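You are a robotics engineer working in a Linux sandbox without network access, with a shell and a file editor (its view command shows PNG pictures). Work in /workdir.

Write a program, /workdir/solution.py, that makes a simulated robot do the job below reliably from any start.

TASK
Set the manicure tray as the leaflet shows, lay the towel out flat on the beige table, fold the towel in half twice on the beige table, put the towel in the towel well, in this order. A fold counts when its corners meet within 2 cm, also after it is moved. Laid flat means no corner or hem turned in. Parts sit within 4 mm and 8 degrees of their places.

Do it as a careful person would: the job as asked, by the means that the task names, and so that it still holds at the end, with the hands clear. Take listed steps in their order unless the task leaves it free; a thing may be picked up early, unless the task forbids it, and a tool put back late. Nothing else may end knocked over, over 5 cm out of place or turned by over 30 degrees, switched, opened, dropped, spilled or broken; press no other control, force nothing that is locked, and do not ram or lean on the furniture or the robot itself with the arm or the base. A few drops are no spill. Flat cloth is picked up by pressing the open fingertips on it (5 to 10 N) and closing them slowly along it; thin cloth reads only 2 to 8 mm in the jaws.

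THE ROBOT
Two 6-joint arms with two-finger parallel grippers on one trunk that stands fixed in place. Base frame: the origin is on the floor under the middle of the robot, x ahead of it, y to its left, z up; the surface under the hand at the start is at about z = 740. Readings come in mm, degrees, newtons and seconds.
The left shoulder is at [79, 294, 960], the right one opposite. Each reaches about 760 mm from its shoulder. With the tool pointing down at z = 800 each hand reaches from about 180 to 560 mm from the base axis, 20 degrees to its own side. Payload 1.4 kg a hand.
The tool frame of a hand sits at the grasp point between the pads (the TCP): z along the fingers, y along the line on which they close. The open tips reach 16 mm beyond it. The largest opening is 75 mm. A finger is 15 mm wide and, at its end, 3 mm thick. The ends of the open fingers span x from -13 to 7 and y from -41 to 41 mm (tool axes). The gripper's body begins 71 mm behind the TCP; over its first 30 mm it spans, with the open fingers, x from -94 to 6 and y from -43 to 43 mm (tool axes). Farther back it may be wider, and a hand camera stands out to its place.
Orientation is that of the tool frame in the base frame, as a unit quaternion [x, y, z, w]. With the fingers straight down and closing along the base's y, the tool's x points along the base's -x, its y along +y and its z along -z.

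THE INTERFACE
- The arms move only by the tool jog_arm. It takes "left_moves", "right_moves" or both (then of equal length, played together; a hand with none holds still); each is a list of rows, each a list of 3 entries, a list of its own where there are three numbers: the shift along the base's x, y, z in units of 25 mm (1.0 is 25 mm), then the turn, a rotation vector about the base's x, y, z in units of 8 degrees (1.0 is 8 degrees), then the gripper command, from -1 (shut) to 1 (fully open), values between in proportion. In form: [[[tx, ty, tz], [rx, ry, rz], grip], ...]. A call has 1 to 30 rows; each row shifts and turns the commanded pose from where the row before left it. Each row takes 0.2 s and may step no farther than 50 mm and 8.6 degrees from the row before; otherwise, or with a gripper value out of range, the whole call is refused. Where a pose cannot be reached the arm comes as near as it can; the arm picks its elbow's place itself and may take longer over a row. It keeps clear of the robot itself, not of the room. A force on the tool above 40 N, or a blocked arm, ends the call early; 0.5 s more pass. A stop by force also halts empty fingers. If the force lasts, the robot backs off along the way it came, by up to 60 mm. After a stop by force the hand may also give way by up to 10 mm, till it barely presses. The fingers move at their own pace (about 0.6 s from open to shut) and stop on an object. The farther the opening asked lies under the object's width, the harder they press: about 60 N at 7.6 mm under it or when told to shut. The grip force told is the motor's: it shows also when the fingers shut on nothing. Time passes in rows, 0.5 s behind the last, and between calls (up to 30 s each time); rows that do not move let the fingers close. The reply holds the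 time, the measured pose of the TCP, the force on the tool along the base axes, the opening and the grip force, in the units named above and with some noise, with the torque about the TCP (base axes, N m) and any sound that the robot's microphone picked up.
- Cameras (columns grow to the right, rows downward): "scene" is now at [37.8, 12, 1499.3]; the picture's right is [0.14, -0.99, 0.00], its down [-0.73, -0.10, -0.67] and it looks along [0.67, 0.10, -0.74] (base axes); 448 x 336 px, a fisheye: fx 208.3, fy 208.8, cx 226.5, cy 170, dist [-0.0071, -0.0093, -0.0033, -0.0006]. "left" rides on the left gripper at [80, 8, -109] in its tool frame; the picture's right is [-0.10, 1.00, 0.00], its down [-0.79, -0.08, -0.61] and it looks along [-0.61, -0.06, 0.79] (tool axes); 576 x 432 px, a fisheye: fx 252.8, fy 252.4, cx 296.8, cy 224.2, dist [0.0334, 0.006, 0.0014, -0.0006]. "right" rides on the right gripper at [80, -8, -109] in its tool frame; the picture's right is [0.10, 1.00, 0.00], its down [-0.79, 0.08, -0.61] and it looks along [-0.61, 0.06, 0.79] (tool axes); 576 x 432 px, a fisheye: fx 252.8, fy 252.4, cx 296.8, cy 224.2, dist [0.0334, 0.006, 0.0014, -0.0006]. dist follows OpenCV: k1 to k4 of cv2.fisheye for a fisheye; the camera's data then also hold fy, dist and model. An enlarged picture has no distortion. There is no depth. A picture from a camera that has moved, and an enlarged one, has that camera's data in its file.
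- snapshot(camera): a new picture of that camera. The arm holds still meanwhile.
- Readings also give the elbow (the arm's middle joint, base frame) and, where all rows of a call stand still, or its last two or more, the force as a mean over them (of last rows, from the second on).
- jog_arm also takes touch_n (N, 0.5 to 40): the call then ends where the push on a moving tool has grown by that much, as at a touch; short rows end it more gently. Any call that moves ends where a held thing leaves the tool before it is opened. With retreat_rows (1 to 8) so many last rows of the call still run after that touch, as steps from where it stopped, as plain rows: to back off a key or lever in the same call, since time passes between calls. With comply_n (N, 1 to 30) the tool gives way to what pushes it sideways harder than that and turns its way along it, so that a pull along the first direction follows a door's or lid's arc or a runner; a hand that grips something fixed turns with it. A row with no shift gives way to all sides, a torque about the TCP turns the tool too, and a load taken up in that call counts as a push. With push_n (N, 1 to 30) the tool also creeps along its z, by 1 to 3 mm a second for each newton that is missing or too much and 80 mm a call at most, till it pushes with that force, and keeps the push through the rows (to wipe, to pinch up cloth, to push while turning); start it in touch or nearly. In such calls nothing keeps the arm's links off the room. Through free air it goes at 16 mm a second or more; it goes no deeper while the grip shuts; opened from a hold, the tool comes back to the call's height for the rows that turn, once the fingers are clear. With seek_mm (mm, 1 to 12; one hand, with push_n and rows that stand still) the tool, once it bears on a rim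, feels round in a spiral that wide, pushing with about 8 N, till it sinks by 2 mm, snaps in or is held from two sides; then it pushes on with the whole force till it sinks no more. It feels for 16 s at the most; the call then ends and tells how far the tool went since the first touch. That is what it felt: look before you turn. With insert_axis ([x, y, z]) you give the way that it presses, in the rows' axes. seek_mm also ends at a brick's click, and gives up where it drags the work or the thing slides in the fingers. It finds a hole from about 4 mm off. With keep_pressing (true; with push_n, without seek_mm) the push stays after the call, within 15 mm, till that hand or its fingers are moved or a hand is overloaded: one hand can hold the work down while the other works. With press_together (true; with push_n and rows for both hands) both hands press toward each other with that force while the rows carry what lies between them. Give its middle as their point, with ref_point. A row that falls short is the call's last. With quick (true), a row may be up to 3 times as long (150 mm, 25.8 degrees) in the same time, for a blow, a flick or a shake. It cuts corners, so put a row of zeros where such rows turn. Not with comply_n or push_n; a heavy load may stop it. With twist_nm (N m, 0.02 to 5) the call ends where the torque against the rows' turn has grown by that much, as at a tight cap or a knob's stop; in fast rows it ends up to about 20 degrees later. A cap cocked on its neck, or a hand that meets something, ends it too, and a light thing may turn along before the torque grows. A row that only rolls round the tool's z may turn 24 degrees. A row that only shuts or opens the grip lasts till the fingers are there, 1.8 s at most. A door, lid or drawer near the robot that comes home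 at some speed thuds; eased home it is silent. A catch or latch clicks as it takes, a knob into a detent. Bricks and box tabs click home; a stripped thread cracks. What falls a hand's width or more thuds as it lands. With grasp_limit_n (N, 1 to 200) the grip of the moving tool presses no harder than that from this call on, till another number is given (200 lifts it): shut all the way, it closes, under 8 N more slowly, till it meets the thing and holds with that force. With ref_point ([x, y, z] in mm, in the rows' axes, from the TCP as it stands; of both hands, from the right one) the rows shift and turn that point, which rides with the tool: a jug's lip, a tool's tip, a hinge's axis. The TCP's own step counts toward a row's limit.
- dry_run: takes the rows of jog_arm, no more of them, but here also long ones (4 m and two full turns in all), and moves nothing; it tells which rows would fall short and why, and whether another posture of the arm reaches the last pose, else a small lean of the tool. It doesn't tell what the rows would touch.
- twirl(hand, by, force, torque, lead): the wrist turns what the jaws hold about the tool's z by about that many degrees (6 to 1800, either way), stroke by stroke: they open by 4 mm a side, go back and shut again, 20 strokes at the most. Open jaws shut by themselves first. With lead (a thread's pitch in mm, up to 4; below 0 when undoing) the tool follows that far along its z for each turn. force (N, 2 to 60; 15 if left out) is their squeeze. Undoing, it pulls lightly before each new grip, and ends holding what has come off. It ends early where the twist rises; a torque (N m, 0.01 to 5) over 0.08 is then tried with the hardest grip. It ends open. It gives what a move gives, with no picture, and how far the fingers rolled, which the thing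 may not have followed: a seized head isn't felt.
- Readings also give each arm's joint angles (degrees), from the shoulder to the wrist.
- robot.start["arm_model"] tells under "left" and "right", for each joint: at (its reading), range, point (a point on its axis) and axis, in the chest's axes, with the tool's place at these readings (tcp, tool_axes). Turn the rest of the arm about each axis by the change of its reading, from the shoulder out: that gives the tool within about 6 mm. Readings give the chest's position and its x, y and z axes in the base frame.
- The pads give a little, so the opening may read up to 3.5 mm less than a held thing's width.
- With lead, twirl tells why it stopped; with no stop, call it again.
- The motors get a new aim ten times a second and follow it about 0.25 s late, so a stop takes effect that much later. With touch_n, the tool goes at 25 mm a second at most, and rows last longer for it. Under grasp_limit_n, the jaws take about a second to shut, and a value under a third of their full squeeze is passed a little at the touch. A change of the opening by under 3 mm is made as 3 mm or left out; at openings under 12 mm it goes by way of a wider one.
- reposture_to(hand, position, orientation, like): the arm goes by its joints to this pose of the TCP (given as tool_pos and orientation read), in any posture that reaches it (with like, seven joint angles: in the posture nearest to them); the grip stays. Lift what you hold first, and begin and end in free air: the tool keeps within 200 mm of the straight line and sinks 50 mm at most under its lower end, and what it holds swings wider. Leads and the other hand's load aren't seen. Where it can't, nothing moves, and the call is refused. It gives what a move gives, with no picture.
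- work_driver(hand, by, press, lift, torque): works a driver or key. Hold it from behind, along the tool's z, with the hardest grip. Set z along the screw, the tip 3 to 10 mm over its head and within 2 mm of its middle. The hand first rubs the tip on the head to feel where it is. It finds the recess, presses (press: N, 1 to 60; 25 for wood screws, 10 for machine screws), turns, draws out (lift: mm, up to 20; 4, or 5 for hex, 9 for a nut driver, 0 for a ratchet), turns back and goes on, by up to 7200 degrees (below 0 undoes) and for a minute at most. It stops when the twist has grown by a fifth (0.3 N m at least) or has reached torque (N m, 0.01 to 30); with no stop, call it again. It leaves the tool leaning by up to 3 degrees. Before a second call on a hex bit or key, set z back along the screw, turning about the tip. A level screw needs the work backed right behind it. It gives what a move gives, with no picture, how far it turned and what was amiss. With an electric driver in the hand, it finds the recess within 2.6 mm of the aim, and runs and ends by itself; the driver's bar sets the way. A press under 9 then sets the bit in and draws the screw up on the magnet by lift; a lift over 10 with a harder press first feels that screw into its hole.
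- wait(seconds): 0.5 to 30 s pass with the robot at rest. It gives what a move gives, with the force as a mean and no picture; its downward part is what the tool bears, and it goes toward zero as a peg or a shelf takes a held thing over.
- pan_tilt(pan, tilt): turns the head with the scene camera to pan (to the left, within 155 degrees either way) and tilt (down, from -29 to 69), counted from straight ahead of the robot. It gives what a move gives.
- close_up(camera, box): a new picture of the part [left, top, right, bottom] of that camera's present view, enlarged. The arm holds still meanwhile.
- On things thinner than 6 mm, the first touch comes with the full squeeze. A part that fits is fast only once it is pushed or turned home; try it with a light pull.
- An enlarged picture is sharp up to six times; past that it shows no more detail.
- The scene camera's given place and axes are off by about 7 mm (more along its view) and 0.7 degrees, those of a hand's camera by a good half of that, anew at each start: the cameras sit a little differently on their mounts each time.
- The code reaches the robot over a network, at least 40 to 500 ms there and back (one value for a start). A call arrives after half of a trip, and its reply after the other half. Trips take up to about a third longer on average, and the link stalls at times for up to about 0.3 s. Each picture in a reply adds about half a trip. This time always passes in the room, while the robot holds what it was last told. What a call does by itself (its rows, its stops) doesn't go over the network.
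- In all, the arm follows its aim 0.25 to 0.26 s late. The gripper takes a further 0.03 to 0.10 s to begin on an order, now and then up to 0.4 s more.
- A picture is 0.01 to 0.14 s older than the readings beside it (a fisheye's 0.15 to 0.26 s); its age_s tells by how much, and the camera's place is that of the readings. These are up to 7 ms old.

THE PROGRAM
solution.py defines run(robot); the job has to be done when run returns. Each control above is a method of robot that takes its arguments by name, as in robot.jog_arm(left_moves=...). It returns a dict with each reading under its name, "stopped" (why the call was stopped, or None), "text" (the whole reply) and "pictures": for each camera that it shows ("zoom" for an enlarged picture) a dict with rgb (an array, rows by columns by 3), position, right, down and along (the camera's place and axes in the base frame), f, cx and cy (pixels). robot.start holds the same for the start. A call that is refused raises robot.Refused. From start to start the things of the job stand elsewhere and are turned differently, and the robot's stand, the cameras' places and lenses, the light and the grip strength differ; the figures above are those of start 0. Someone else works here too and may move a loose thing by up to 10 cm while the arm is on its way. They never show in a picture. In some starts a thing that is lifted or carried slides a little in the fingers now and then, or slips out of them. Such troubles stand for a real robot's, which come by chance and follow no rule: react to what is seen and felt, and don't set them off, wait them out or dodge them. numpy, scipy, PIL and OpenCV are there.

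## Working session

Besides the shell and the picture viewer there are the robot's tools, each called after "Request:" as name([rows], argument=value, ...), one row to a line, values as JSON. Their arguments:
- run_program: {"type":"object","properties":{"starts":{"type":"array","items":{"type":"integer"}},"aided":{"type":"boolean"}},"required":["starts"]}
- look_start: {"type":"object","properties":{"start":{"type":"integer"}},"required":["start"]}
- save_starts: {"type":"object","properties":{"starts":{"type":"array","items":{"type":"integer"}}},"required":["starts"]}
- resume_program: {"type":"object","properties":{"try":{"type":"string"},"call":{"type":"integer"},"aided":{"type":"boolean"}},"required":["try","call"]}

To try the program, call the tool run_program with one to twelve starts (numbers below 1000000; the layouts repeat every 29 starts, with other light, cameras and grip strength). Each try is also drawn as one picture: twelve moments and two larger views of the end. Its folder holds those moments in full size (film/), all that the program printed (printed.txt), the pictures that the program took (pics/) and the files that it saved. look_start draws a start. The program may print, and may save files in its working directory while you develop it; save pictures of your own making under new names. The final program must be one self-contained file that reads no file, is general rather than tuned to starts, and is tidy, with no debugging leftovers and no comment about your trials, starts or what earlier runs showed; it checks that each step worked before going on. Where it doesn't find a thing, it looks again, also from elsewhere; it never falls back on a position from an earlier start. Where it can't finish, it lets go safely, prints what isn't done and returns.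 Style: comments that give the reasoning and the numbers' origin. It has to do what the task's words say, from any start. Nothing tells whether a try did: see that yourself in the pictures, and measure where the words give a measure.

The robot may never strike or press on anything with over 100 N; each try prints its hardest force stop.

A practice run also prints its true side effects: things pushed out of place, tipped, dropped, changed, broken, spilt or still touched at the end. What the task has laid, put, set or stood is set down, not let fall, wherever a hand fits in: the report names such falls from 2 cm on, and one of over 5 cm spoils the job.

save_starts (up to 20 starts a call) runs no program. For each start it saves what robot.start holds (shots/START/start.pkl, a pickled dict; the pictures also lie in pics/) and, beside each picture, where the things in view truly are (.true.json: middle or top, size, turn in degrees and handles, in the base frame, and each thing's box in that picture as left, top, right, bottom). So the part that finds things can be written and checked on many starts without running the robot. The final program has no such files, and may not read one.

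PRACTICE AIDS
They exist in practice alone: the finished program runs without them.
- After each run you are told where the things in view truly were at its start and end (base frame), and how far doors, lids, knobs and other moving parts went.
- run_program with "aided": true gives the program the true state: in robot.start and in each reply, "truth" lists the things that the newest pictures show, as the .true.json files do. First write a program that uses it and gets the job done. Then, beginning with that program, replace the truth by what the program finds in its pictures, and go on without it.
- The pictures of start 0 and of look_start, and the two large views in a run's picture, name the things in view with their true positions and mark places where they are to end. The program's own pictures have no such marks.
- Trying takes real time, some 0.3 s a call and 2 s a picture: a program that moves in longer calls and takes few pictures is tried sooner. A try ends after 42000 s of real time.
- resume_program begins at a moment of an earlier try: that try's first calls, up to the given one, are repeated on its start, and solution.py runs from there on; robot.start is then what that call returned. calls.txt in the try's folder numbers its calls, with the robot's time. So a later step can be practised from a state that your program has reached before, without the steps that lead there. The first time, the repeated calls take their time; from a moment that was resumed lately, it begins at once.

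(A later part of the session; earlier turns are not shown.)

```bash
cd /workdir && cat src/n_towel.py
```

```text
TOWEL_LONG, TOWEL_SHORT = 332.0, 260.0
DEPTH, INSET = 40.0, 15.0                       # a corner is pinned this far behind its hem and from its side
HANG = TOWEL_LONG - DEPTH
TAUT = 4.0                                      # the hands carry a hem this much farther apart than they took it
LEFT_SHOULDER, HEAD, RIGHT_SHOULDER = np.array([[60.0, 300.0], [40.0, 0.0], [60.0, -300.0]])


class Outline:
    """The towel's outline on the table, in mm, with its pointed places."""

    def __init__(self, points):
        self.points = points                    # 1 mm apart, anticlockwise
        self.area = abs(cv2.contourArea(points.astype(np.float32)))
        self.middle = points.mean(0)

    def angles(self, span):
        """The inner angle at each point between the points span mm before and after it."""
        back, on = np.roll(self.points, span, 0) - self.points, np.roll(self.points, -span, 0) - self.points
        return np.degrees(np.arctan2(on[:, 0] * back[:, 1] - on[:, 1] * back[:, 0], (on * back).sum(1))) % 360

    def tips(self):
        sharp = self.angles(6) + self.angles(10) + self.angles(18)
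        least = sharp == ndimage.minimum_filter1d(sharp, 41, mode="wrap")
        return [Tip(self, k) for k in np.nonzero(least & (self.angles(10) < 140))[0]]

    def end(self, way):
        """The tip that lies farthest that way; a sharp one may lie 30 mm short of a blunt one."""
        return max(self.tips() + [Tip(self, (self.points @ way).argmax())], key=lambda tip: tip.xy @ way + 30 * (tip.angle < 110))

    def nearest(self, xy):
        return np.linalg.norm(self.points - xy, axis=1).argmin()

    def edge_hold(self, k):
        """A hold on a straight side, where one layer lies or two."""
        inward = left_of(unit(self.points[(k + 25) % len(self.points)] - self.points[k - 25]))
        return self.points[k] + DEPTH * inward, inward, DEPTH + 14, 1.5, 20

    def stretch(self, first, last):
        """The points from one index on to another."""
        return self.points[np.arange(first, first + (last - first) % len(self.points) + 1) % len(self.points)]

    def bow(self, first, last):
        """How far the outline from one tip on to another strays from the straight line."""
        return np.abs((self.stretch(first.index, last.index) - first.xy) @ left_of(unit(last.xy - first.xy))).max()

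    def rectangle(self):
        """Middle, the axis nearest to the base's x, and the sizes along and across it."""
        middle, sizes, turn = cv2.minAreaRect(self.points.astype(np.float32))
        swap = abs(wrap(turn, 180)) > 45
        return np.array(middle), rz(wrap(turn, 90))[:2, 0], np.array(sizes[::-1] if swap else sizes)

    def sides(self):
        """Like rectangle, for a folded towel: the axis is square to the crease at the far side, and the left and
        right sides are as they run in the near half, since the tube at a crease stands 15 mm high and seems to jut out."""
        middle, ahead, (length, width) = self.rectangle()
        u, v = ((self.points - middle) @ np.c_[ahead, left_of(ahead)]).T
        crease = (u > length / 4) & (np.abs(v) < width / 2 - 25)
        ahead = unit(ahead - np.polyfit(v[crease], u[crease], 1)[0] * left_of(ahead))
        u, v = ((self.points - middle) @ np.c_[ahead, left_of(ahead)]).T
        left, right = (np.median(v[(np.abs(u + length / 4 - 8) < length / 4 - 8) & (v * side > 40)]) for side in (1, -1))
        return middle + (left + right) / 2 * left_of(ahead), ahead, np.array([length, left - right])


class Tip:
    """A pointed place on an outline. It is crisp if two straight hems meet there squarely."""

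    def __init__(self, outline, index):
        self.index, self.xy = index, outline.points[index]
        before, after = outline.stretch(index - 45, index - 8), outline.stretch(index + 8, index + 45)
        self.inward = unit(unit(before[20] - self.xy) + unit(after[-21] - self.xy))
        if self.inward @ left_of(after[0] - before[-1]) < 0:
            self.inward = -self.inward
        self.hems = ways = unit(before[:10].mean(0) - before[-10:].mean(0)), unit(after[-10:].mean(0) - after[:10].mean(0))
        self.angle = math.degrees(math.acos(np.clip(ways[0] @ ways[1], -1, 1)))
        blunt = max(abs((self.xy - side.mean(0)) @ left_of(way)) for side, way in zip((before, after), ways))
        self.crisp = bool(abs(self.angle - 90) < 17 and blunt < 5)

    def square_up(self, outline):
        """Takes a curled or blunt tip for a right angle whose second side lies true."""
        side = unit(outline.stretch(self.index + 60, self.index + 80).mean(0) - outline.stretch(self.index + 20, self.index + 40).mean(0))
        self.hems, self.inward, self.crisp = (left_of(side), side), unit(left_of(side) + side), True
        self.xy = (outline.stretch(self.index - 40, self.index + 40) @ np.transpose(self.hems)).min(0) @ self.hems

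    def holds(self):
        """Holds that close across the tip, where it is wider than the open jaws."""
        return [(mm, self.xy + mm * self.inward, left_of(self.inward), 46.0, 0, 90) for mm in (32, 50)]


class Hem:
    """Two corners, in the outline's order, by which the hands can hang the towel up, and the ways to hold each.

    A hold is (inset from the end, place, inward, opening, layers, give). The best ones sweep one layer up from
    the hem of a corner that lies square; the others close on a point near the tip, from any side. Unless the
    corners are opposite ones, the weave runs at 45 degrees to a tip; held otherwise, the towel's side curls in."""

    def __init__(self, first, last, opposite=False):
        self.length = np.linalg.norm(last.xy - first.xy)
        along = (last.xy - first.xy) / self.length
        self.inward, self.ends = left_of(along), []
        for tip, way, (own_way, own_inward) in ((first, along, first.hems[::-1]), (last, -along, last.hems)):
            square = [(mm, tip.xy + DEPTH * own_inward + mm * own_way, own_inward, DEPTH + 14, 1, 30) for mm in (INSET, 30, 48)]
            weave = self.inward if opposite else unit(tip.inward + (way @ along) * left_of(tip.inward))
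            self.ends.append(square * int(tip.crisp and own_way @ way > 0.3) + [(0.7 * hold[0], hold[1], weave, *hold[3:]) for hold in tip.holds()])
        # The right hand takes the end that is nearer to it.
        self.sense = 1 if np.linalg.norm(first.xy - RIGHT_SHOULDER) > np.linalg.norm(last.xy - RIGHT_SHOULDER) else -1
        self.ends = self.ends[::-self.sense]
        self.holds = self.across = self.beside = None
        self.skim = 0.0


def begun_hem(outline):
    """The hem that runs to the left from a heap's nearest corner.

    It is followed for 183 mm, well short of its other corner, where the next hem lies
    beneath. As it may be turned under there, two layers are taken."""
    corner = outline.end(np.array([-1.0, 0.0]))
    before = np.linalg.norm(outline.stretch(corner.index + 1, corner.index)[::-1] - corner.xy, axis=1)
    end = Tip(outline, (corner.index - (before > min(183, before.max() - 5)).argmax()) % len(before))
    if not corner.crisp:
        corner.square_up(outline)
    hem = Hem(end, corner)
    hem.ends[int(hem.sense > 0)] = [(TOWEL_SHORT - 1.08 * hem.length, end.xy + 30 * hem.inward, hem.inward, 58.0, 2, 30)]
    return hem


def hems_from(outline, corner):
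    """The hems from a known corner to the crisp tips that point at it, the shortest first."""
    tips = [tip for tip in outline.tips() if tip.crisp and 190 < np.linalg.norm(tip.xy - corner.xy) < TOWEL_LONG + 20
            and max(way @ unit(corner.xy - tip.xy) for way in tip.hems) > 0.8]
    hems = [Hem(tip, corner) if tip.inward @ left_of(corner.xy - tip.xy) > 0 else Hem(corner, tip) for tip in tips]
    return sorted(hems, key=lambda hem: hem.length)


def part_hems(outline):
    """The short hems that face the robot from a crisp corner, the longest first.

    Where one bends off before its other corner, or that is hard to get at, up to 120 mm of it may hang loose."""
    hems, bends = [], outline.angles(15) < 148
    for corner in [tip for tip in outline.tips() if tip.crisp]:
        hems += [hem for hem in hems_from(outline, corner) if hem.length < TOWEL_SHORT - 28]
        for way in (1, -1):
            run = (corner.index + way * np.arange(TOWEL_SHORT + 15, dtype=int)) % len(bends)
            shows = 40 + bends[run[40:]].argmax()
            hem = Hem(*(corner, Tip(outline, run[shows]))[::way])
            spans = [mm for mm in (shows - 15, shows - 45, shows - 75) if 140 <= mm <= TOWEL_SHORT - INSET]
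            hem.ends[int(hem.sense != way)] = [(TOWEL_SHORT - mm, outline.points[run[mm]] + DEPTH * hem.inward, hem.inward, DEPTH + 14, 1, 30)
                                               for mm in spans]
            hems += [hem] * bool(spans)
    return sorted((hem for hem in hems if hem.inward[0] > 0.7), key=lambda hem: -hem.length)


def whole_hems(outline):
    """The short hems that show from corner to corner, the nearest first. A wavy one is up to 28 mm shorter."""
    tips = [tip for tip in outline.tips() if tip.crisp]
    hems = [Hem(a, b) for a in tips for b in tips if -28 < np.linalg.norm(a.xy - b.xy) - TOWEL_SHORT < 22
            and outline.bow(a, b) < 22 and a.hems[1] @ unit(b.xy - a.xy) > 0.85 and b.hems[0] @ unit(a.xy - b.xy) > 0.85]
    return sorted(hems, key=lambda hem: -hem.inward[0])


class Site:
    """A place for the flat towel: its near right corner, and the ways along and across it."""

    def __init__(self, origin, ahead):
        self.origin, self.ahead, self.left = np.array(origin), np.array(ahead), left_of(ahead)

    def at(self, along, across):
        return self.origin + along * self.ahead + across * self.left

    def reach(self, radius):
        """How far along the right hem the right hand gets, within this radius of its shoulder."""
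        d = self.at(0, INSET) - RIGHT_SHOULDER
        return math.sqrt(max(radius ** 2 - (d @ self.left) ** 2, 0.0)) - d @ self.ahead


def sites(rig, length):
    """Sites between the tray and the wall with their costs, the best first.

    They are turned so that the right hand reaches along all of one: it gets 740 mm from its
    shoulder in the air, and 650 mm on the table."""
    x, y, turn = combinations(np.arange(230, 365, 10.0), np.arange(0, 340, 8.0), np.arange(-20, 11, 5.0))
    axes, origin = rz(turn), np.c_[x, y, np.full(len(x), CLOTH_Z)]

    def place(along, across):
        return origin + along * axes[..., 0] + across * axes[..., 1]

    border = np.array([place(u, 0) for u in range(0, length + 1, 30)] + [place(u, v) for u in (0, length) for v in range(0, 261, 52)])
    things = np.min([solid.distance(border) for name, solid in rig.room.solids.items() if name != "wall"], (0, 1))
    front, wall = border[..., 0].min(0) - rig.front, rig.side - border[..., 1].max(0)
    short = [(740 - np.linalg.norm(place(length, INSET)[:, :2] - RIGHT_SHOULDER, axis=1), 1.0), (things - 30, 0.4), (front - 28, 0.5),
             (630 - np.linalg.norm(place(DEPTH, INSET)[:, :2] - RIGHT_SHOULDER, axis=1), 2.0), (wall - 50, np.where(x < rig.front + 215, 1.0, 0.3)),
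             (things - 10, 20.0), (front - 12, 5.0), (wall - 10, 5.0), (x - 245, 0.3), (-turn, 0.5 * (length > TOWEL_LONG))]
    cost = 0.3 * np.abs(turn) + 0.05 * x + 0.01 * y - sum(weight * np.minimum(room, 0) for room, weight in short)
    return [(cost[k], Site(origin[k, :2], axes[k, :2, 0])) for k in np.argsort(cost)[:200]]


class Towel:
    def __init__(self, rig):
        self.rig, self.hands = rig, ClothHands(rig)
        self.left, self.right = rig.arms["left"], rig.arms["right"]
        self.site = self.patch = self.plan = None

    def choose_site(self):
        """A site at which both hands can take the near corners, even if these land 15 mm off."""
        best = np.inf, None
        for cost, site in sites(self.rig, 360):
            for arm, across in ((self.right, INSET), (self.left, TOWEL_SHORT - INSET)):
                for along, off in ((DEPTH - 15, -8), (DEPTH + 15, 15)):
                    ways = cost < best[0] and self.hands.pinches(arm, site.at(along, across + off), site.ahead, DEPTH + 14, 1, 30)
                    cost += 0.1 * ways[0].cost if ways else 40
            best = min(best, (cost, site), key=lambda choice: choice[0])
        return best[1]

    @staticmethod
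    def purple(rgb, table):
        c = log_colour(rgb) - table
        return np.minimum(c[..., 2] - c[..., 1], 3 * (c[..., 0] - c[..., 1]) + 0.3)

    def look(self, z=CLOTH_Z - 1):
        self.rig.rest_both()
        return self.rig.look_round(lambda: self.see(z))

    def rough_plan(self):
        return Plan(self.rig.overview(), (100, -700), (950, 640), CLOTH_Z, 4.0)

    def see(self, z=CLOTH_Z - 1):
        rig, plan = self.rig, self.rough_plan()
        self.patch = self.purple(plan.rgb, rig.table_colour()) > 0.25
        rough = self.outline(plan, rig.table_colour()).points
        low, high = rough.min(0) - 25, rough.max(0) + 25
        view = rig.close_view(np.array([[x, y, CLOTH_Z] for x in (low[0], high[0]) for y in (low[1], high[1])]), 0)
        self.plan = Plan(view, low, high, z, 0.7)
        return self.outline(self.plan, rig.table_colour())

    def still_there(self):
        """Raises if over 15 square cm of purple now show more than 16 mm from where it was seen."""
        now = self.purple(self.rough_plan().rgb, self.rig.table_colour()) > 0.4
        if (ndimage.binary_opening(now, iterations=2) & ~ndimage.binary_dilation(self.patch, iterations=4)).sum() > 95:
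            raise Trouble("the towel has been moved")

    def outline(self, plan, table):
        """The outline of the largest purple patch, drawn half way between its colour and the table's."""
        score = cv2.GaussianBlur(self.purple(plan.rgb, table) * plan.seen, (0, 0), 0.8)
        level = 0.5 * np.median(score[score > 0.3]) if (score > 0.3).any() else 1.0
        rings = cv2.findContours((score > level).astype(np.uint8), cv2.RETR_EXTERNAL, cv2.CHAIN_APPROX_NONE)[0]
        ring = max(rings, key=cv2.contourArea, default=None)
        if ring is None or cv2.contourArea(ring) * plan.mm ** 2 < 2000:
            raise Trouble("the towel is not in view")
        ring = ring[:, 0] if cv2.contourArea(ring, oriented=True) > 0 else ring[::-1, 0]
        ring = ndimage.gaussian_filter1d(plan.to_mm(ring), 1.2, axis=0, mode="wrap")
        along = np.r_[0, np.cumsum(np.linalg.norm(np.diff(np.vstack([ring, ring[:1]]), axis=0), axis=1))]
        return Outline(np.array([np.interp(np.arange(0, along[-1]), along[:-1], c, period=along[-1]) for c in ring.T]).T)

    def set_back(self, outline, corner, along, outward):
        """How far the top layer's edge lies behind the outermost one, beside a corner of the folded towel.

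        Its shadow ends in the innermost rise of light; with none in sight, the edges are flush."""
        u, v = ((outline.points - corner) @ np.c_[along, outward]).T
        places, depths = np.arange(18.0, 46.0), np.arange(-3, 34, 0.5)
< truncated lines 261-263 >
...p(log_colour(self.plan.rgb).mean(-1), self.plan.to_px(points).astype(np.float32), None, cv2.INTER_LINEAR)
        rise = 2 * ndimage.gaussian_filter1d(light.mean(0), 2, order=1)
        edges = depths[(rise == ndimage.maximum_filter1d(rise, 5)) & (rise > 0.03) & (depths > 2.5)]
        # It lies about 8.5 mm higher, and so seems to lean away from the head, which is 750 mm up. Its blur adds 1.7 mm.
        return max(edges, default=0.0) + 8.5 * (corner - HEAD) @ outward / 750 - 1.7

    def is_flat(self, outline):
        sizes = np.sort(outline.rectangle()[2])
        return (sum(tip.crisp for tip in outline.tips()) == 4 and outline.area > 0.92 * sizes.prod()
                and outline.area > 0.955 * TOWEL_LONG * TOWEL_SHORT)

    def plan_hem(self, hem, site=None):
        """Picks a hold for each hand such that both fit at once; tells whether there is such a pair."""
        site, hands = site or self.site, self.hands
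        goals = [(site.at(DEPTH + 15, across), hem.sense * site.ahead) for across in (INSET, TOWEL_SHORT - INSET)]
        best = np.inf
        for right_inset, *right in hem.ends[0]:
            # The best pinch at each pitch: the steeper ones leave the left hand more room.
            for pinch in list({way.pitch: way for way in hands.pinches(self.right, *right, goals[0], (), hem.skim)[::-1]}.values())[::-1]:
                joints = [self.right.inverse(*pose) for pose in (pinch.hover(), pinch.pose(10.0))]
                centres, radii = arm_shapes(self.right, joints, pinch.opening)
                shapes = [(centres[:, k], radii + 3) for k in (0, 1)]
                for left_inset, *left in hem.ends[1]:
                    # Each mm of cloth that hangs beyond a hand counts like one of crowding.
                    cost = pinch.cost + 2 * (right_inset + left_inset) + 60 * ((not right[3]) + (not left[3]))
                    ways = hands.pinches(self.left, *left, goals[1], shapes, hem.skim) if cost + 8 < best else []
                    if ways and cost + ways[0].cost < best:
                        best, hem.beside = cost + ways[0].cost, shapes
                        hem.holds = {self.right: (*right, goals[0]), self.left: (*left, goals[1])}
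                        hem.across = {self.right: right_inset, self.left: TOWEL_SHORT + TAUT - left_inset}
        return best < np.inf

    def take_hem(self, hem):
        self.hands.take(self.left, *hem.holds[self.left], hem.beside, self.still_there, hem.skim)
        self.hands.take(self.right, *hem.holds[self.right], check=self.still_there, skim=hem.skim)
        self.hands.carry({arm: [self.hands.holding(arm) + 60 * UP] for arm in hem.holds}, 22)

    def carry_hem(self, hem, way, step, level=0, still=2, site=None):
        """Both hands take the held hem through points given as (along the site, height)."""
        site = site or self.site
        ways = {arm: np.array([at(site.at(along, hem.across[arm]), TABLE_Z + height)
                               for along, height in way]) for arm in (self.right, self.left)}
        # High up, the left hand has to pass the window sill.
        high = (ways[self.left][:, 2] > 900) & (ways[self.left][:, 0] < self.rig.front + 290)
        ways[self.left][high, 1] = np.minimum(ways[self.left][high, 1], self.rig.side - 66)
        self.hands.carry(ways, step, {arm: hem.sense * site.ahead for arm in ways}, level, still)

    def lay_down(self, hem, hang):
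        """Lays what hangs from both hands toward the robot, dragging it a little to smooth it."""
        far = min(hang + 95, self.site.reach(738))
        self.carry_hem(hem, [(far / 2, HANG + 55), (far, hang + 40)], 24, still=4)
        self.carry_hem(hem, [(far - 5, hang + 10), (far - 150, hang - 55), (DEPTH + 60, 70), (DEPTH + 2, DROP)], 16, 1)
        self.hands.settle()
        self.hands.let_go({self.right: -self.site.ahead, self.left: -self.site.ahead})

    def lay_flat(self, hem):
        self.take_hem(hem)
        self.lay_down(hem, HANG)

    def lay_across(self, hem):
        """Hangs the towel from any two corners and lays it down: then a hem runs ahead from the right one."""
        self.take_hem(hem)
        span = np.linalg.norm(self.hands.holding(self.left) - self.hands.holding(self.right))
        hem.across = {self.right: 25.0, self.left: min(35 + span, max(self.rig.side - 60 - self.site.origin[1], 245))}
        self.lay_down(hem, 265.0)

    def turn_over(self, hem):
        """Hangs the towel from a short hem and lays it away from the robot: the free hem comes to lie near.

        The way falls slowly at first, so that the free hem trails and is not overrun."""
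        self.take_hem(hem)
        self.carry_hem(hem, [(40, HANG + 60), (-20, HANG + 60)], 24, still=4)
        far, end = min(HANG + 20, self.site.reach(730)), min(HANG + 20, self.site.reach(675))
        self.carry_hem(hem, [(-10, HANG + 25), (180, HANG - 50), (far, max(60, HANG + 60 - far)), (end, 16)], 16, 1)
        self.hands.let_go({self.right: self.site.ahead, self.left: self.site.ahead}, 40.0)

    def pull(self, hold, way, turn):
        """The left hand drags the towel along the table by one hold, and turns with it."""
        arm, inward = self.left, rz(turn)[:2, :2] @ hold[1]
        self.hands.take(arm, *hold, check=self.still_there)
        start = self.hands.holding(arm)[:2]
        self.hands.carry({arm: [at(start + 15 * unit(way), TABLE_Z + 22), at(start + way, TABLE_Z + DROP)]}, 14, {arm: inward}, 1)
        self.hands.let_go({arm: -inward * (hold[3] > 0)})

    def crowding(self, points, room, front):
        """By how many mm these points (any number of sets) lack so much room to things, and to the table's front."""
        rig, raised = self.rig, np.concatenate([points, np.full_like(points[..., :1], CLOTH_Z)], -1)
        things = np.min([solid.distance(raised) for solid in rig.room.solids.values()], 0)
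        return np.maximum(np.maximum(room - things, rig.front + front - points[..., 0]), 0).max(-1)

    def out_of_reach(self, ends):
        """Roughly by how many mm two hands fail to get at these pairs of points."""
        ends = np.stack([ends, ends[..., ::-1, :]])
        right, left = ends[..., 0, :], ends[..., 1, :]
        lacks = [np.linalg.norm(right - RIGHT_SHOULDER, axis=-1) - 590, np.linalg.norm(left - LEFT_SHOULDER, axis=-1) - 560,
                 255 - np.linalg.norm(left - LEFT_SHOULDER, axis=-1), 285 - ends[..., 0].min(-1),
                 2 * (np.abs(wrap(direction(left - right) - 65)) - 45)]
        return (np.maximum(lacks, 0).sum(0) + 2.5 * self.crowding(ends, 60, 55)).min(0)

    def plan_shift(self, outline, hem):
        """The pull that brings the hem best within reach of both hands, or None.

        The towel slides as one sheet, and the point that trails is its centre of percussion."""
        ends = np.array([end[0][1] for end in hem.ends])
        gyration = np.mean(np.sum((outline.points - outline.middle) ** 2, 1)) / 2
        holds = [hold[1:] for end in hem.ends for hold in end[:2]]
        holds += [outline.edge_hold(k) for k in np.nonzero(outline.angles(45) > 160)[0][::35]]
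        holds = [(hold, outline.middle - r * gyration / (r @ r)) for hold in holds for r in [hold[0] - outline.middle]]
        askew, length = combinations(np.arange(-60, 61, 10.0), np.arange(30, 201, 15.0))
        best = self.out_of_reach(ends) + 2 * self.crowding(outline.points[::20], 15, 15) - 5, None
        for hold, trailing in holds:
            lever = hold[0] - trailing
            ways = length[:, None] * (rz(askew)[:, :2, :2] @ unit(lever))
            turns = askew - 2 * np.degrees(np.arctan(np.tan(np.radians(askew / 2)) * np.exp(-length / np.linalg.norm(lever))))
            moved = (hold[0] + ways)[:, None] + (np.vstack([ends, hold[0], outline.points[::20]]) - hold[0]) @ rz(-turns)[:, :2, :2]
            cost = (self.out_of_reach(moved[:, :2]) + self.crowding(moved[:, 2:3], 60, 45) + 2 * self.crowding(moved[:, 3:], 15, 15)
                    + np.maximum(np.linalg.norm(moved[:, 2] - LEFT_SHOULDER, axis=1) - 600, 0) + 0.06 * length + 0.1 * np.abs(askew))
            k = cost.argmin()
            ways_in = cost[k] < best[0] and self.hands.pinches(self.left, *hold)
            if ways_in and cost[k] + 0.1 * ways_in[0].cost < best[0]:
                best = cost[k] + 0.1 * ways_in[0].cost, (hold, ways[k], turns[k])
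        return best[1]

    def shift(self, *pull):
        self.pull(*pull)

    def plan_smooth(self, outline):
        """A pull by one short hem: away from the robot if the towel lies near, else back to the site."""
        middle, ahead, (length, _) = outline.rectangle()
        short = self.site.at(length / 2 + 35, TOWEL_SHORT / 2) - middle
        way = short if short @ ahead < -45 else ahead * np.clip(2 * (TOWEL_LONG - length) + 60, 70, 115)
        return outline.edge_hold(outline.nearest(middle + ahead * np.sign(way @ ahead) * length / 2)), way, 0.0

    def smooth(self, *pull):
        """Drags a towel that is nearly flat: pleats, waves and rolled hems behind the hand run out."""
        self.pull(*pull)

    def draw_out(self, hold, skim=0.0):
        """Hangs the towel from one point and lays it toward the robot. What hung lowest, and now trails, is a corner.

        The hanging cone is stiff and slants by up to 170 mm the way it lay, so the hand turns it to point ahead."""
        arm, site = self.left, self.site
        far, turned = site.at(min(400, 690 - site.origin[0]), 150), {arm: site.left}
        self.hands.take(arm, *hold, (site.at(200, 100), site.left), check=self.still_there, skim=skim)
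        start = self.hands.holding(arm)
        self.hands.carry({arm: [start + 60 * UP, at(0.7 * start[:2] + 0.3 * far, TABLE_Z + 340), at(far, TABLE_Z + 420)]}, 26, turned, still=4)
        way = [at(far - 90 * site.ahead, TABLE_Z + 290), at(site.at(105, 65), TABLE_Z + 80), at(site.at(55, 50), TABLE_Z + 22)]
        self.hands.carry({arm: way}, 20, turned)
        self.hands.let_go({arm: -site.ahead}, 40.0, 12.0)

    def draw_corner(self, hold, skim=0.0):
        """The same by a corner, so that the opposite corner trails."""
        self.draw_out(hold, skim)

    def next_step(self, outline, done, folded):
        """What the towel's outline allows next, and with what; done are the steps so far, None for a failed one.

        A pinch on a heap takes all the layers under it, so only tips are pinched, and each step bares those for the
        next: any tip, a corner, two opposite corners, the corners of a long hem, of a short one, and of the other short one."""
        last, ahead = done[-1] if done else None, self.site.ahead
        hung = [step for step in done if step not in (None, self.shift, self.smooth)]
        if (hung[-1:] == [self.lay_flat] and self.lay_flat in done[-2:] and not self.is_flat(outline)
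                and outline.area > max(0.6 * TOWEL_LONG * TOWEL_SHORT, 0.8 * outline.rectangle()[2].prod())):
            pull = self.plan_smooth(outline)
            if last != self.smooth or pull[1] @ ahead < 0:
                return self.smooth, pull
        hems = whole_hems(outline) * (done[-2:] != [None] * 2 and not folded)
        for hem in hems:
            if self.plan_hem(hem):
                if hem.sense > 0 and all(hold[3] for hold in hem.holds.values()) and (hung[-2:] != [self.lay_flat] * 2 or self.is_flat(outline)):
                    return self.lay_flat, (hem,)
                if done[-3:] != [self.turn_over] * 3:
                    return self.turn_over, (hem,)
        # Only after these steps, and in the heap as it is found, is the near hem known to be a short one.
        if (hung[-1:] in ([], [self.turn_over], [self.lay_flat]) and hung[-3:] != [self.turn_over] * 3 and done[-2:] != [None] * 2
                and outline.area > 0.5 * TOWEL_LONG * TOWEL_SHORT):
            for hem in part_hems(outline):
                if self.plan_hem(hem):
                    return self.turn_over, (hem,)
        pull = hems and outline.area > 0.5 * TOWEL_LONG * TOWEL_SHORT and done[-3:] != [self.shift] * 3 and self.plan_shift(outline, hems[0])
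        if pull:
            return self.shift, pull
        if not folded and len(done) < 3 and set(done) <= {None, self.shift}:
            hem = begun_hem(outline)
            if self.plan_hem(hem):
                return self.turn_over, (hem,)
            # The corner is out of the right hand's reach, or lies on the tray: it trails when the hem is drawn away.
            corner, hold, goal = hem.ends[0][-1][1], hem.ends[1][0][1:], self.site.at(130, 225)
            if self.hands.pinches(self.left, *hold):
                return self.shift, (hold, goal - hold[0], wrap(direction(goal - corner) - direction(hold[0] - corner)))
        if last in (self.draw_corner, self.lay_across) and done[-3:] != [self.lay_across] * 3:
            corner = outline.end(-ahead - 0.7 * self.site.left)
            hems = hems_from(outline, corner)
            for hem in hems + [Hem(corner, outline.end(ahead), last == self.draw_corner)]:
                if hem.length > 190 and self.plan_hem(hem):
                    # Bowed, a long hem still spans 285 mm.
                    return self.turn_over if hem in hems and hem.length < 274 else self.lay_across, (hem,)
        tips = sorted(outline.tips(), key=lambda tip: -np.linalg.norm(tip.xy - outline.middle))
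        corners = [outline.end(ahead)] * (last in (self.draw_out, self.draw_corner)) + [tip for tip in tips if tip.crisp] * (not folded)
        choices = [(step, hold) for step, some in ((self.draw_corner, corners), (self.draw_out, tips)) for tip in some
                   for hold in [hold[1:] for hold in tip.holds() if self.hands.pinches(self.left, *hold[1:])][:1]]
        choices.append((self.draw_out, (outline.middle, self.site.left, 60.0, 0, 90)))
        # After each failed step the next hold is tried.
        failed = len(done) - max((k + 1 for k, step in enumerate(done) if step), default=0)
        step, hold = choices[failed % len(choices)]
        return step, (hold,)

    def put_down(self):
        """After a mishap: lowers what is still held on to the table, and lets go."""
        for arm in list(self.hands.held):
            if arm.opening < EMPTY:
                self.hands.let_go({arm: np.zeros(2)}, 40.0)
        held = list(self.hands.held)
        if held and max(self.hands.holding(arm)[2] for arm in held) > TABLE_Z + 80:
            if len(held) == 2:
                self.hands.let_go({held.pop(held.index(self.right)): np.zeros(2)}, 40.0)
            arm, end = held[0], self.site.at(60, 90 if held[0] is self.left else 30)
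            self.rig.go_rest("right" if arm is self.left else "left")
            height = self.hands.holding(arm)[2] - TABLE_Z
            far = end + self.site.ahead * min(height, 200)
            self.hands.carry({arm: [at(far, TABLE_Z + max(height, 60)), at(end, TABLE_Z + 20)]}, 20)
        if held:
            self.hands.let_go({arm: np.zeros(2) for arm in held}, 40.0)
```

```bash
cd /workdir && cat src/o_fold.py
```

```text
# Length and width of the towel folded once and twice, with the layers' thickness and the tubes at the creases.
FOLDED = {1: (175.0, 270.0), 2: (182.0, 142.0)}
# In the second fold the inner layer needs 22 mm less cloth: half a turn round a layer and the air beside it.
# So that this does not add up at one corner, the first fold lays its hem half of that toward the side that stays.
SHIFT = 11.0
EDGE_DEPTH = 44.0                               # the second fold pins both layers this far from their edge


class Folding:
    """Folds the flat towel twice and puts it in the well.

    Each flap is let go a little above the layer under it: there the pinched loop springs
    open freely, while on the cloth it would stay as a wave or drag that layer along."""

    def __init__(self, setting):
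        self.setting, self.rig, self.towel = setting, setting.rig, Towel(setting.rig)
        self.hands, self.arm = self.towel.hands, self.towel.left
        self.folds, self.redone, self.aim, self.true = 0, 0, SHIFT, False
        self.tray = self.well = self.to_holes = self.side = self.site = self.far_edge = None

    def follow_tray(self):
        """Looks whether the tray is still in its place, and lays the work out anew if it is not."""
        self.rig.rest_both()
        with contextlib.suppress(Trouble):
            self.setting.follow_tray()
        if self.tray is None or np.abs(wrap(self.rig.tray - self.tray)).max() > 8:
            self.tray, self.towel.site = self.rig.tray, self.towel.choose_site()
            self.side, self.site = self.choose_site()
        R, p = tray_pose(self.rig.tray)
        self.well, self.to_holes = (p + R @ at(WELL_CENTRE, 0))[:2], R[:2, 1]

    def edge_hold(self, side, middle, ahead, length, width):
        """Where the second fold takes the left edge (side 1) or the right one: both layers, near its middle."""
        outward = side * left_of(ahead)
        return middle + (70 - length / 2) * ahead + (width / 2 - EDGE_DEPTH) * outward, -outward, EDGE_DEPTH + 14, 2, 10

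    def choose_site(self):
        """The side at which the second fold starts, and a site with room for that even if the towel lands 12 mm off."""
        best = np.inf, 1, self.towel.site
        for cost, site in sites(self.rig, 210):
            for side in (1, -1):
                total = cost + 0.5 * max(290 - site.origin[0], 0)
                for off in (12, 0):
                    ways = total < best[0] and self.hands.pinches(self.arm, *self.edge_hold(side, site.at(100, 130 + side * off), site.ahead, 172, 266))
                    total += 0.12 * ways[0].cost if ways else 50 if off else np.inf
                best = min(best, (total, side, site), key=lambda choice: choice[0])
        return best[1:]

    def count_folds(self, outline):
        """Only a towel that has been laid flat and folded counts; a heap may have the same outline."""
        sizes = outline.rectangle()[2]
        like = [times for times, size in FOLDED.items() if np.abs(sizes - size).max() < 24 and outline.area > 0.8 * sizes.prod()]
        return like[0] if like and self.folds else 0

    def near_corner(self, outline, side):
        """The folded towel's near left corner (side 1) or its near right one, and the ways ahead and outward there."""
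        middle, ahead, (length, width) = outline.rectangle()
        return middle - length / 2 * ahead + width / 2 * side * left_of(ahead), ahead, side * left_of(ahead)

    def first_fold_error(self, outline):
        """By how many mm the upper hem is shifted too far, from the towel's width and from the strip that it bares.

        Flush layers look 260 mm wide, and 3.5 mm more if the upper one stands out on the left, away from the head."""
        stands_out = 1.2 * (outline.sides()[2][1] - 261.7 + 1.7 * self.side)
        return (stands_out + self.towel.set_back(outline, *self.near_corner(outline, self.side)) + 4) / 2 - SHIFT

    def second_fold_gap(self, outline):
        """About how far apart the four corners lie, by the top layer's two edges and by how far the flap has overshot."""
        corner, ahead, outward = self.near_corner(outline, -self.side)
        gaps = [self.towel.set_back(outline, corner, ahead, outward), self.towel.set_back(outline, corner, -outward, -ahead) - 1]
        if self.far_edge is not None:
            # The pinch draws the whole towel 6 mm its way, and that edge stood out by half the shift before.
            gaps.append((outline.points[outline.nearest(self.far_edge + 10 * outward)] - self.far_edge) @ outward + 6 + SHIFT / 2)
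        return max(gaps)

    def is_true(self, outline):
        """Whether the corners meet with a margin for the next move. Each fold that is made anew is judged more mildly."""
        if np.abs(outline.rectangle()[2] - FOLDED[self.folds]).max() > 14:
            return False
        if self.folds == 2:
            return self.second_fold_gap(outline) < min(18 + 0.4 * self.redone, 20)
        error = self.first_fold_error(outline)
        if abs(error + 0.5) < 5 + 0.6 * self.redone:
            return True
        # About half of such an error comes from the arms' postures, and would come again.
        self.aim = np.clip(self.aim - error / 2, SHIFT - 5, SHIFT + 5)
        return False

    def unfolding(self, outline):
        """The step that opens the towel by its top layer alone, and with what; None if the hands cannot get at that.

        A loose layer is 6 mm thick, and the outer finger keeps some mm clear of those that are to stay."""
        corner, ahead, outward = self.near_corner(outline, -self.side)
        holds = [[(mm, corner + (DEPTH + 5) * ahead - across * outward, ahead, DEPTH + 19, 2 * self.folds, 30)
                  for mm in (18, 32, 48) for across in [abs(end - mm) + 4 + 12 * (self.folds == 2)]] for end in (0, TOWEL_SHORT - 4)]
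        if self.folds == 2:
            holds = [hold[1:] for hold in holds[0] if self.hands.pinches(self.arm, *hold[1:])]
            return holds and (self.towel.draw_corner, (holds[0], 24.0))
        hem = Hem(outline.end(left_of(ahead) - ahead), outline.end(-left_of(ahead) - ahead))
        hem.ends, hem.skim = holds[::self.side], 10.5
        return self.towel.plan_hem(hem) and (self.towel.lay_flat, (hem,))

    def beyond_well(self, outline):
        """By how many mm the outline passes the well's rim."""
        return (np.abs((outline.points - self.well) @ np.c_[left_of(self.to_holes), self.to_holes]) - WELL_HALF).max()

    def first_fold(self, hem):
        """Hangs the towel from its near hem, lays its lower half down, and brings the held hem back to the free one."""
        towel, site = self.towel, self.site
        towel.take_hem(hem)
        towel.carry_hem(hem, [(40, HANG + 45), (-10, HANG + 45)], 24, still=4, site=site)
        # The way goes a little too far at first, so that the free hem is drawn out flat.
        towel.carry_hem(hem, [(0, HANG + 10), (70, HANG - 10), (140, HANG - 55), (225, 122), (205, 132)], 14, 1, site=site)
        # The left upper arm may hide the free hem's left corner, so the hem is followed from the right one.
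        outline = towel.see()
        corner = outline.end(-site.ahead - site.left)
        side = outline.stretch(corner.index - 220, corner.index - 15)
        across = unit(side[:60].mean(0) - side[-60:].mean(0))
        if not corner.crisp or np.ptp(side @ left_of(across)) > 9 or across @ site.left < 0.95:
            towel.lay_down(hem, HANG)
            raise Trouble("the free hem has not come down flat")
        # Pinched corners land 6 mm to the left of where they are aimed.
        landed = Site(side.mean(0) + ((corner.xy - side.mean(0)) @ across - 6 - self.aim * self.side) * across, -left_of(across))
        self.folds = 1
        # A taut hem would make the corners jump as they are let go.
        hem.across[towel.left] -= TAUT
        towel.carry_hem(hem, [(166, 130), (104, 86), (DEPTH - 1, DROP)], 10, 1, site=landed)
        self.hands.settle()
        self.hands.let_go({arm: -landed.ahead for arm in hem.holds})

    def second_fold(self, outline):
        """Takes both layers at a side edge, near their corners, and lays them over on the other edge."""
        middle, ahead, (length, width) = outline.sides()
        hold = self.edge_hold(self.side, middle, ahead, length, width)
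        outward, reach = -hold[1], width / 2 - EDGE_DEPTH
        near = hold[0] - reach * outward
        self.hands.take(self.arm, *hold, check=self.towel.still_there)
        self.far_edge = outline.points[outline.nearest(middle + (22 - length / 2) * ahead - width / 2 * outward)]
        # The inner layers stand out, and seen from the head, more so on the left; the outer one is aimed short of them.
        short = 13.5 - 2.5 * self.side
        # Up and down at about 45 degrees the flap hangs slack and pulls at nothing.
        way = [(0.8 * reach, 30), (0, reach + 14), (short - 6 - 0.55 * reach, 0.45 * reach + 30), (short - reach, 44)]
        self.hands.carry({self.arm: [at(near + s * outward + 2 * ahead, TABLE_Z + z) for s, z in way]}, 10, {self.arm: -outward}, 2)
        self.hands.settle()
        self.hands.let_go({self.arm: -outward})

    def put_in_well(self, outline):
        """Carries the towel by its four hems, which keeps them in place, and draws it in over a rim so that it trails."""
        arm, hands, floor = self.arm, self.hands, TABLE_Z + TRAY_FLOOR
        middle, ahead, (length, _) = outline.rectangle()
        hold, hang, lengthwise = length / 2 - 58, length - 58, left_of(self.to_holes)
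        pinch = hands.take(arm, middle - hold * ahead, ahead, 73.0, 4.7, 10, check=self.towel.still_there)
        over = middle + (0.6 * hang - hold) * ahead
        hands.carry({arm: [at(middle + (10 - hold) * ahead, TABLE_Z + 50), at(over, TABLE_Z + hang + 15), at(over, 1000)]}, 14, {arm: ahead}, 2)
        for lead in sorted((lengthwise, -lengthwise), key=lambda way: abs(wrap(pinch.closing(-way) - 90 - arm.heading(self.well)))):
            way = [at(self.well + (hold + s) * lead, z) for s, z in
                   ((-200, 1000), (-200, floor + hang + 50), (-130, floor + 125), (-55, floor + 72), (0, floor + 36))]
            try:
                hands.carry({arm: way}, 12, {arm: -lead}, 2, exact=True)
                return hands.let_go({arm: lead})
            except NoWay:
                continue
        hands.carry({arm: [at(over, TABLE_Z + hang + 50), at(middle - (hold + 20) * ahead, TABLE_Z + 36)]}, 12, {arm: ahead}, 2)
        hands.let_go({arm: -ahead})
        raise Trouble("the hand finds no way into the well")

    def choose(self, outline, done):
        """The next step, and with what."""
        towel = self.towel
        folded = self.folds > 0 and done[-1] not in (towel.lay_flat, towel.draw_corner)
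        self.folds = self.count_folds(outline)
        if self.folds:
            stuck, self.true = done[-4:] == [None] * 4, self.is_true(outline)
            back = (stuck or not self.true) and done[-6:] != [None] * 6 and self.unfolding(outline)
            self.far_edge, self.redone = None, self.redone + bool(back)
            if back:
                return back
            if not stuck:
                return self.second_fold if self.folds == 1 else self.put_in_well, (outline,)
        step, arguments = towel.next_step(outline, done, folded)
        if step == towel.lay_flat and towel.is_flat(outline) and towel.plan_hem(*arguments, self.site):
            return self.first_fold, arguments
        return step, arguments

    def finish(self):
        """Looks, and takes the step that what it sees calls for, till the towel is in the well.

        Tells whether its corners were seen to meet."""
        towel, done = self.towel, []
        for _ in range(80):
            try:
                if done[-1:] == [self.put_in_well]:
                    if self.beyond_well(towel.look(TABLE_Z + 22)) < 12:
                        return self.true
                    raise Trouble("it lies over the well's rim")
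                self.follow_tray()
                step, arguments = self.choose(towel.look(), done)
                towel.last = step.__name__
                step(*arguments)
                done.append(step)
            except Trouble as trouble:
                print("Towel:", trouble)
                done.append(None)
                with contextlib.suppress(Trouble):
                    towel.put_down()
            if self.hands.held:
                raise Trouble("the towel cannot be laid down again")
        raise Trouble("the towel would not lie flat and fold")
```

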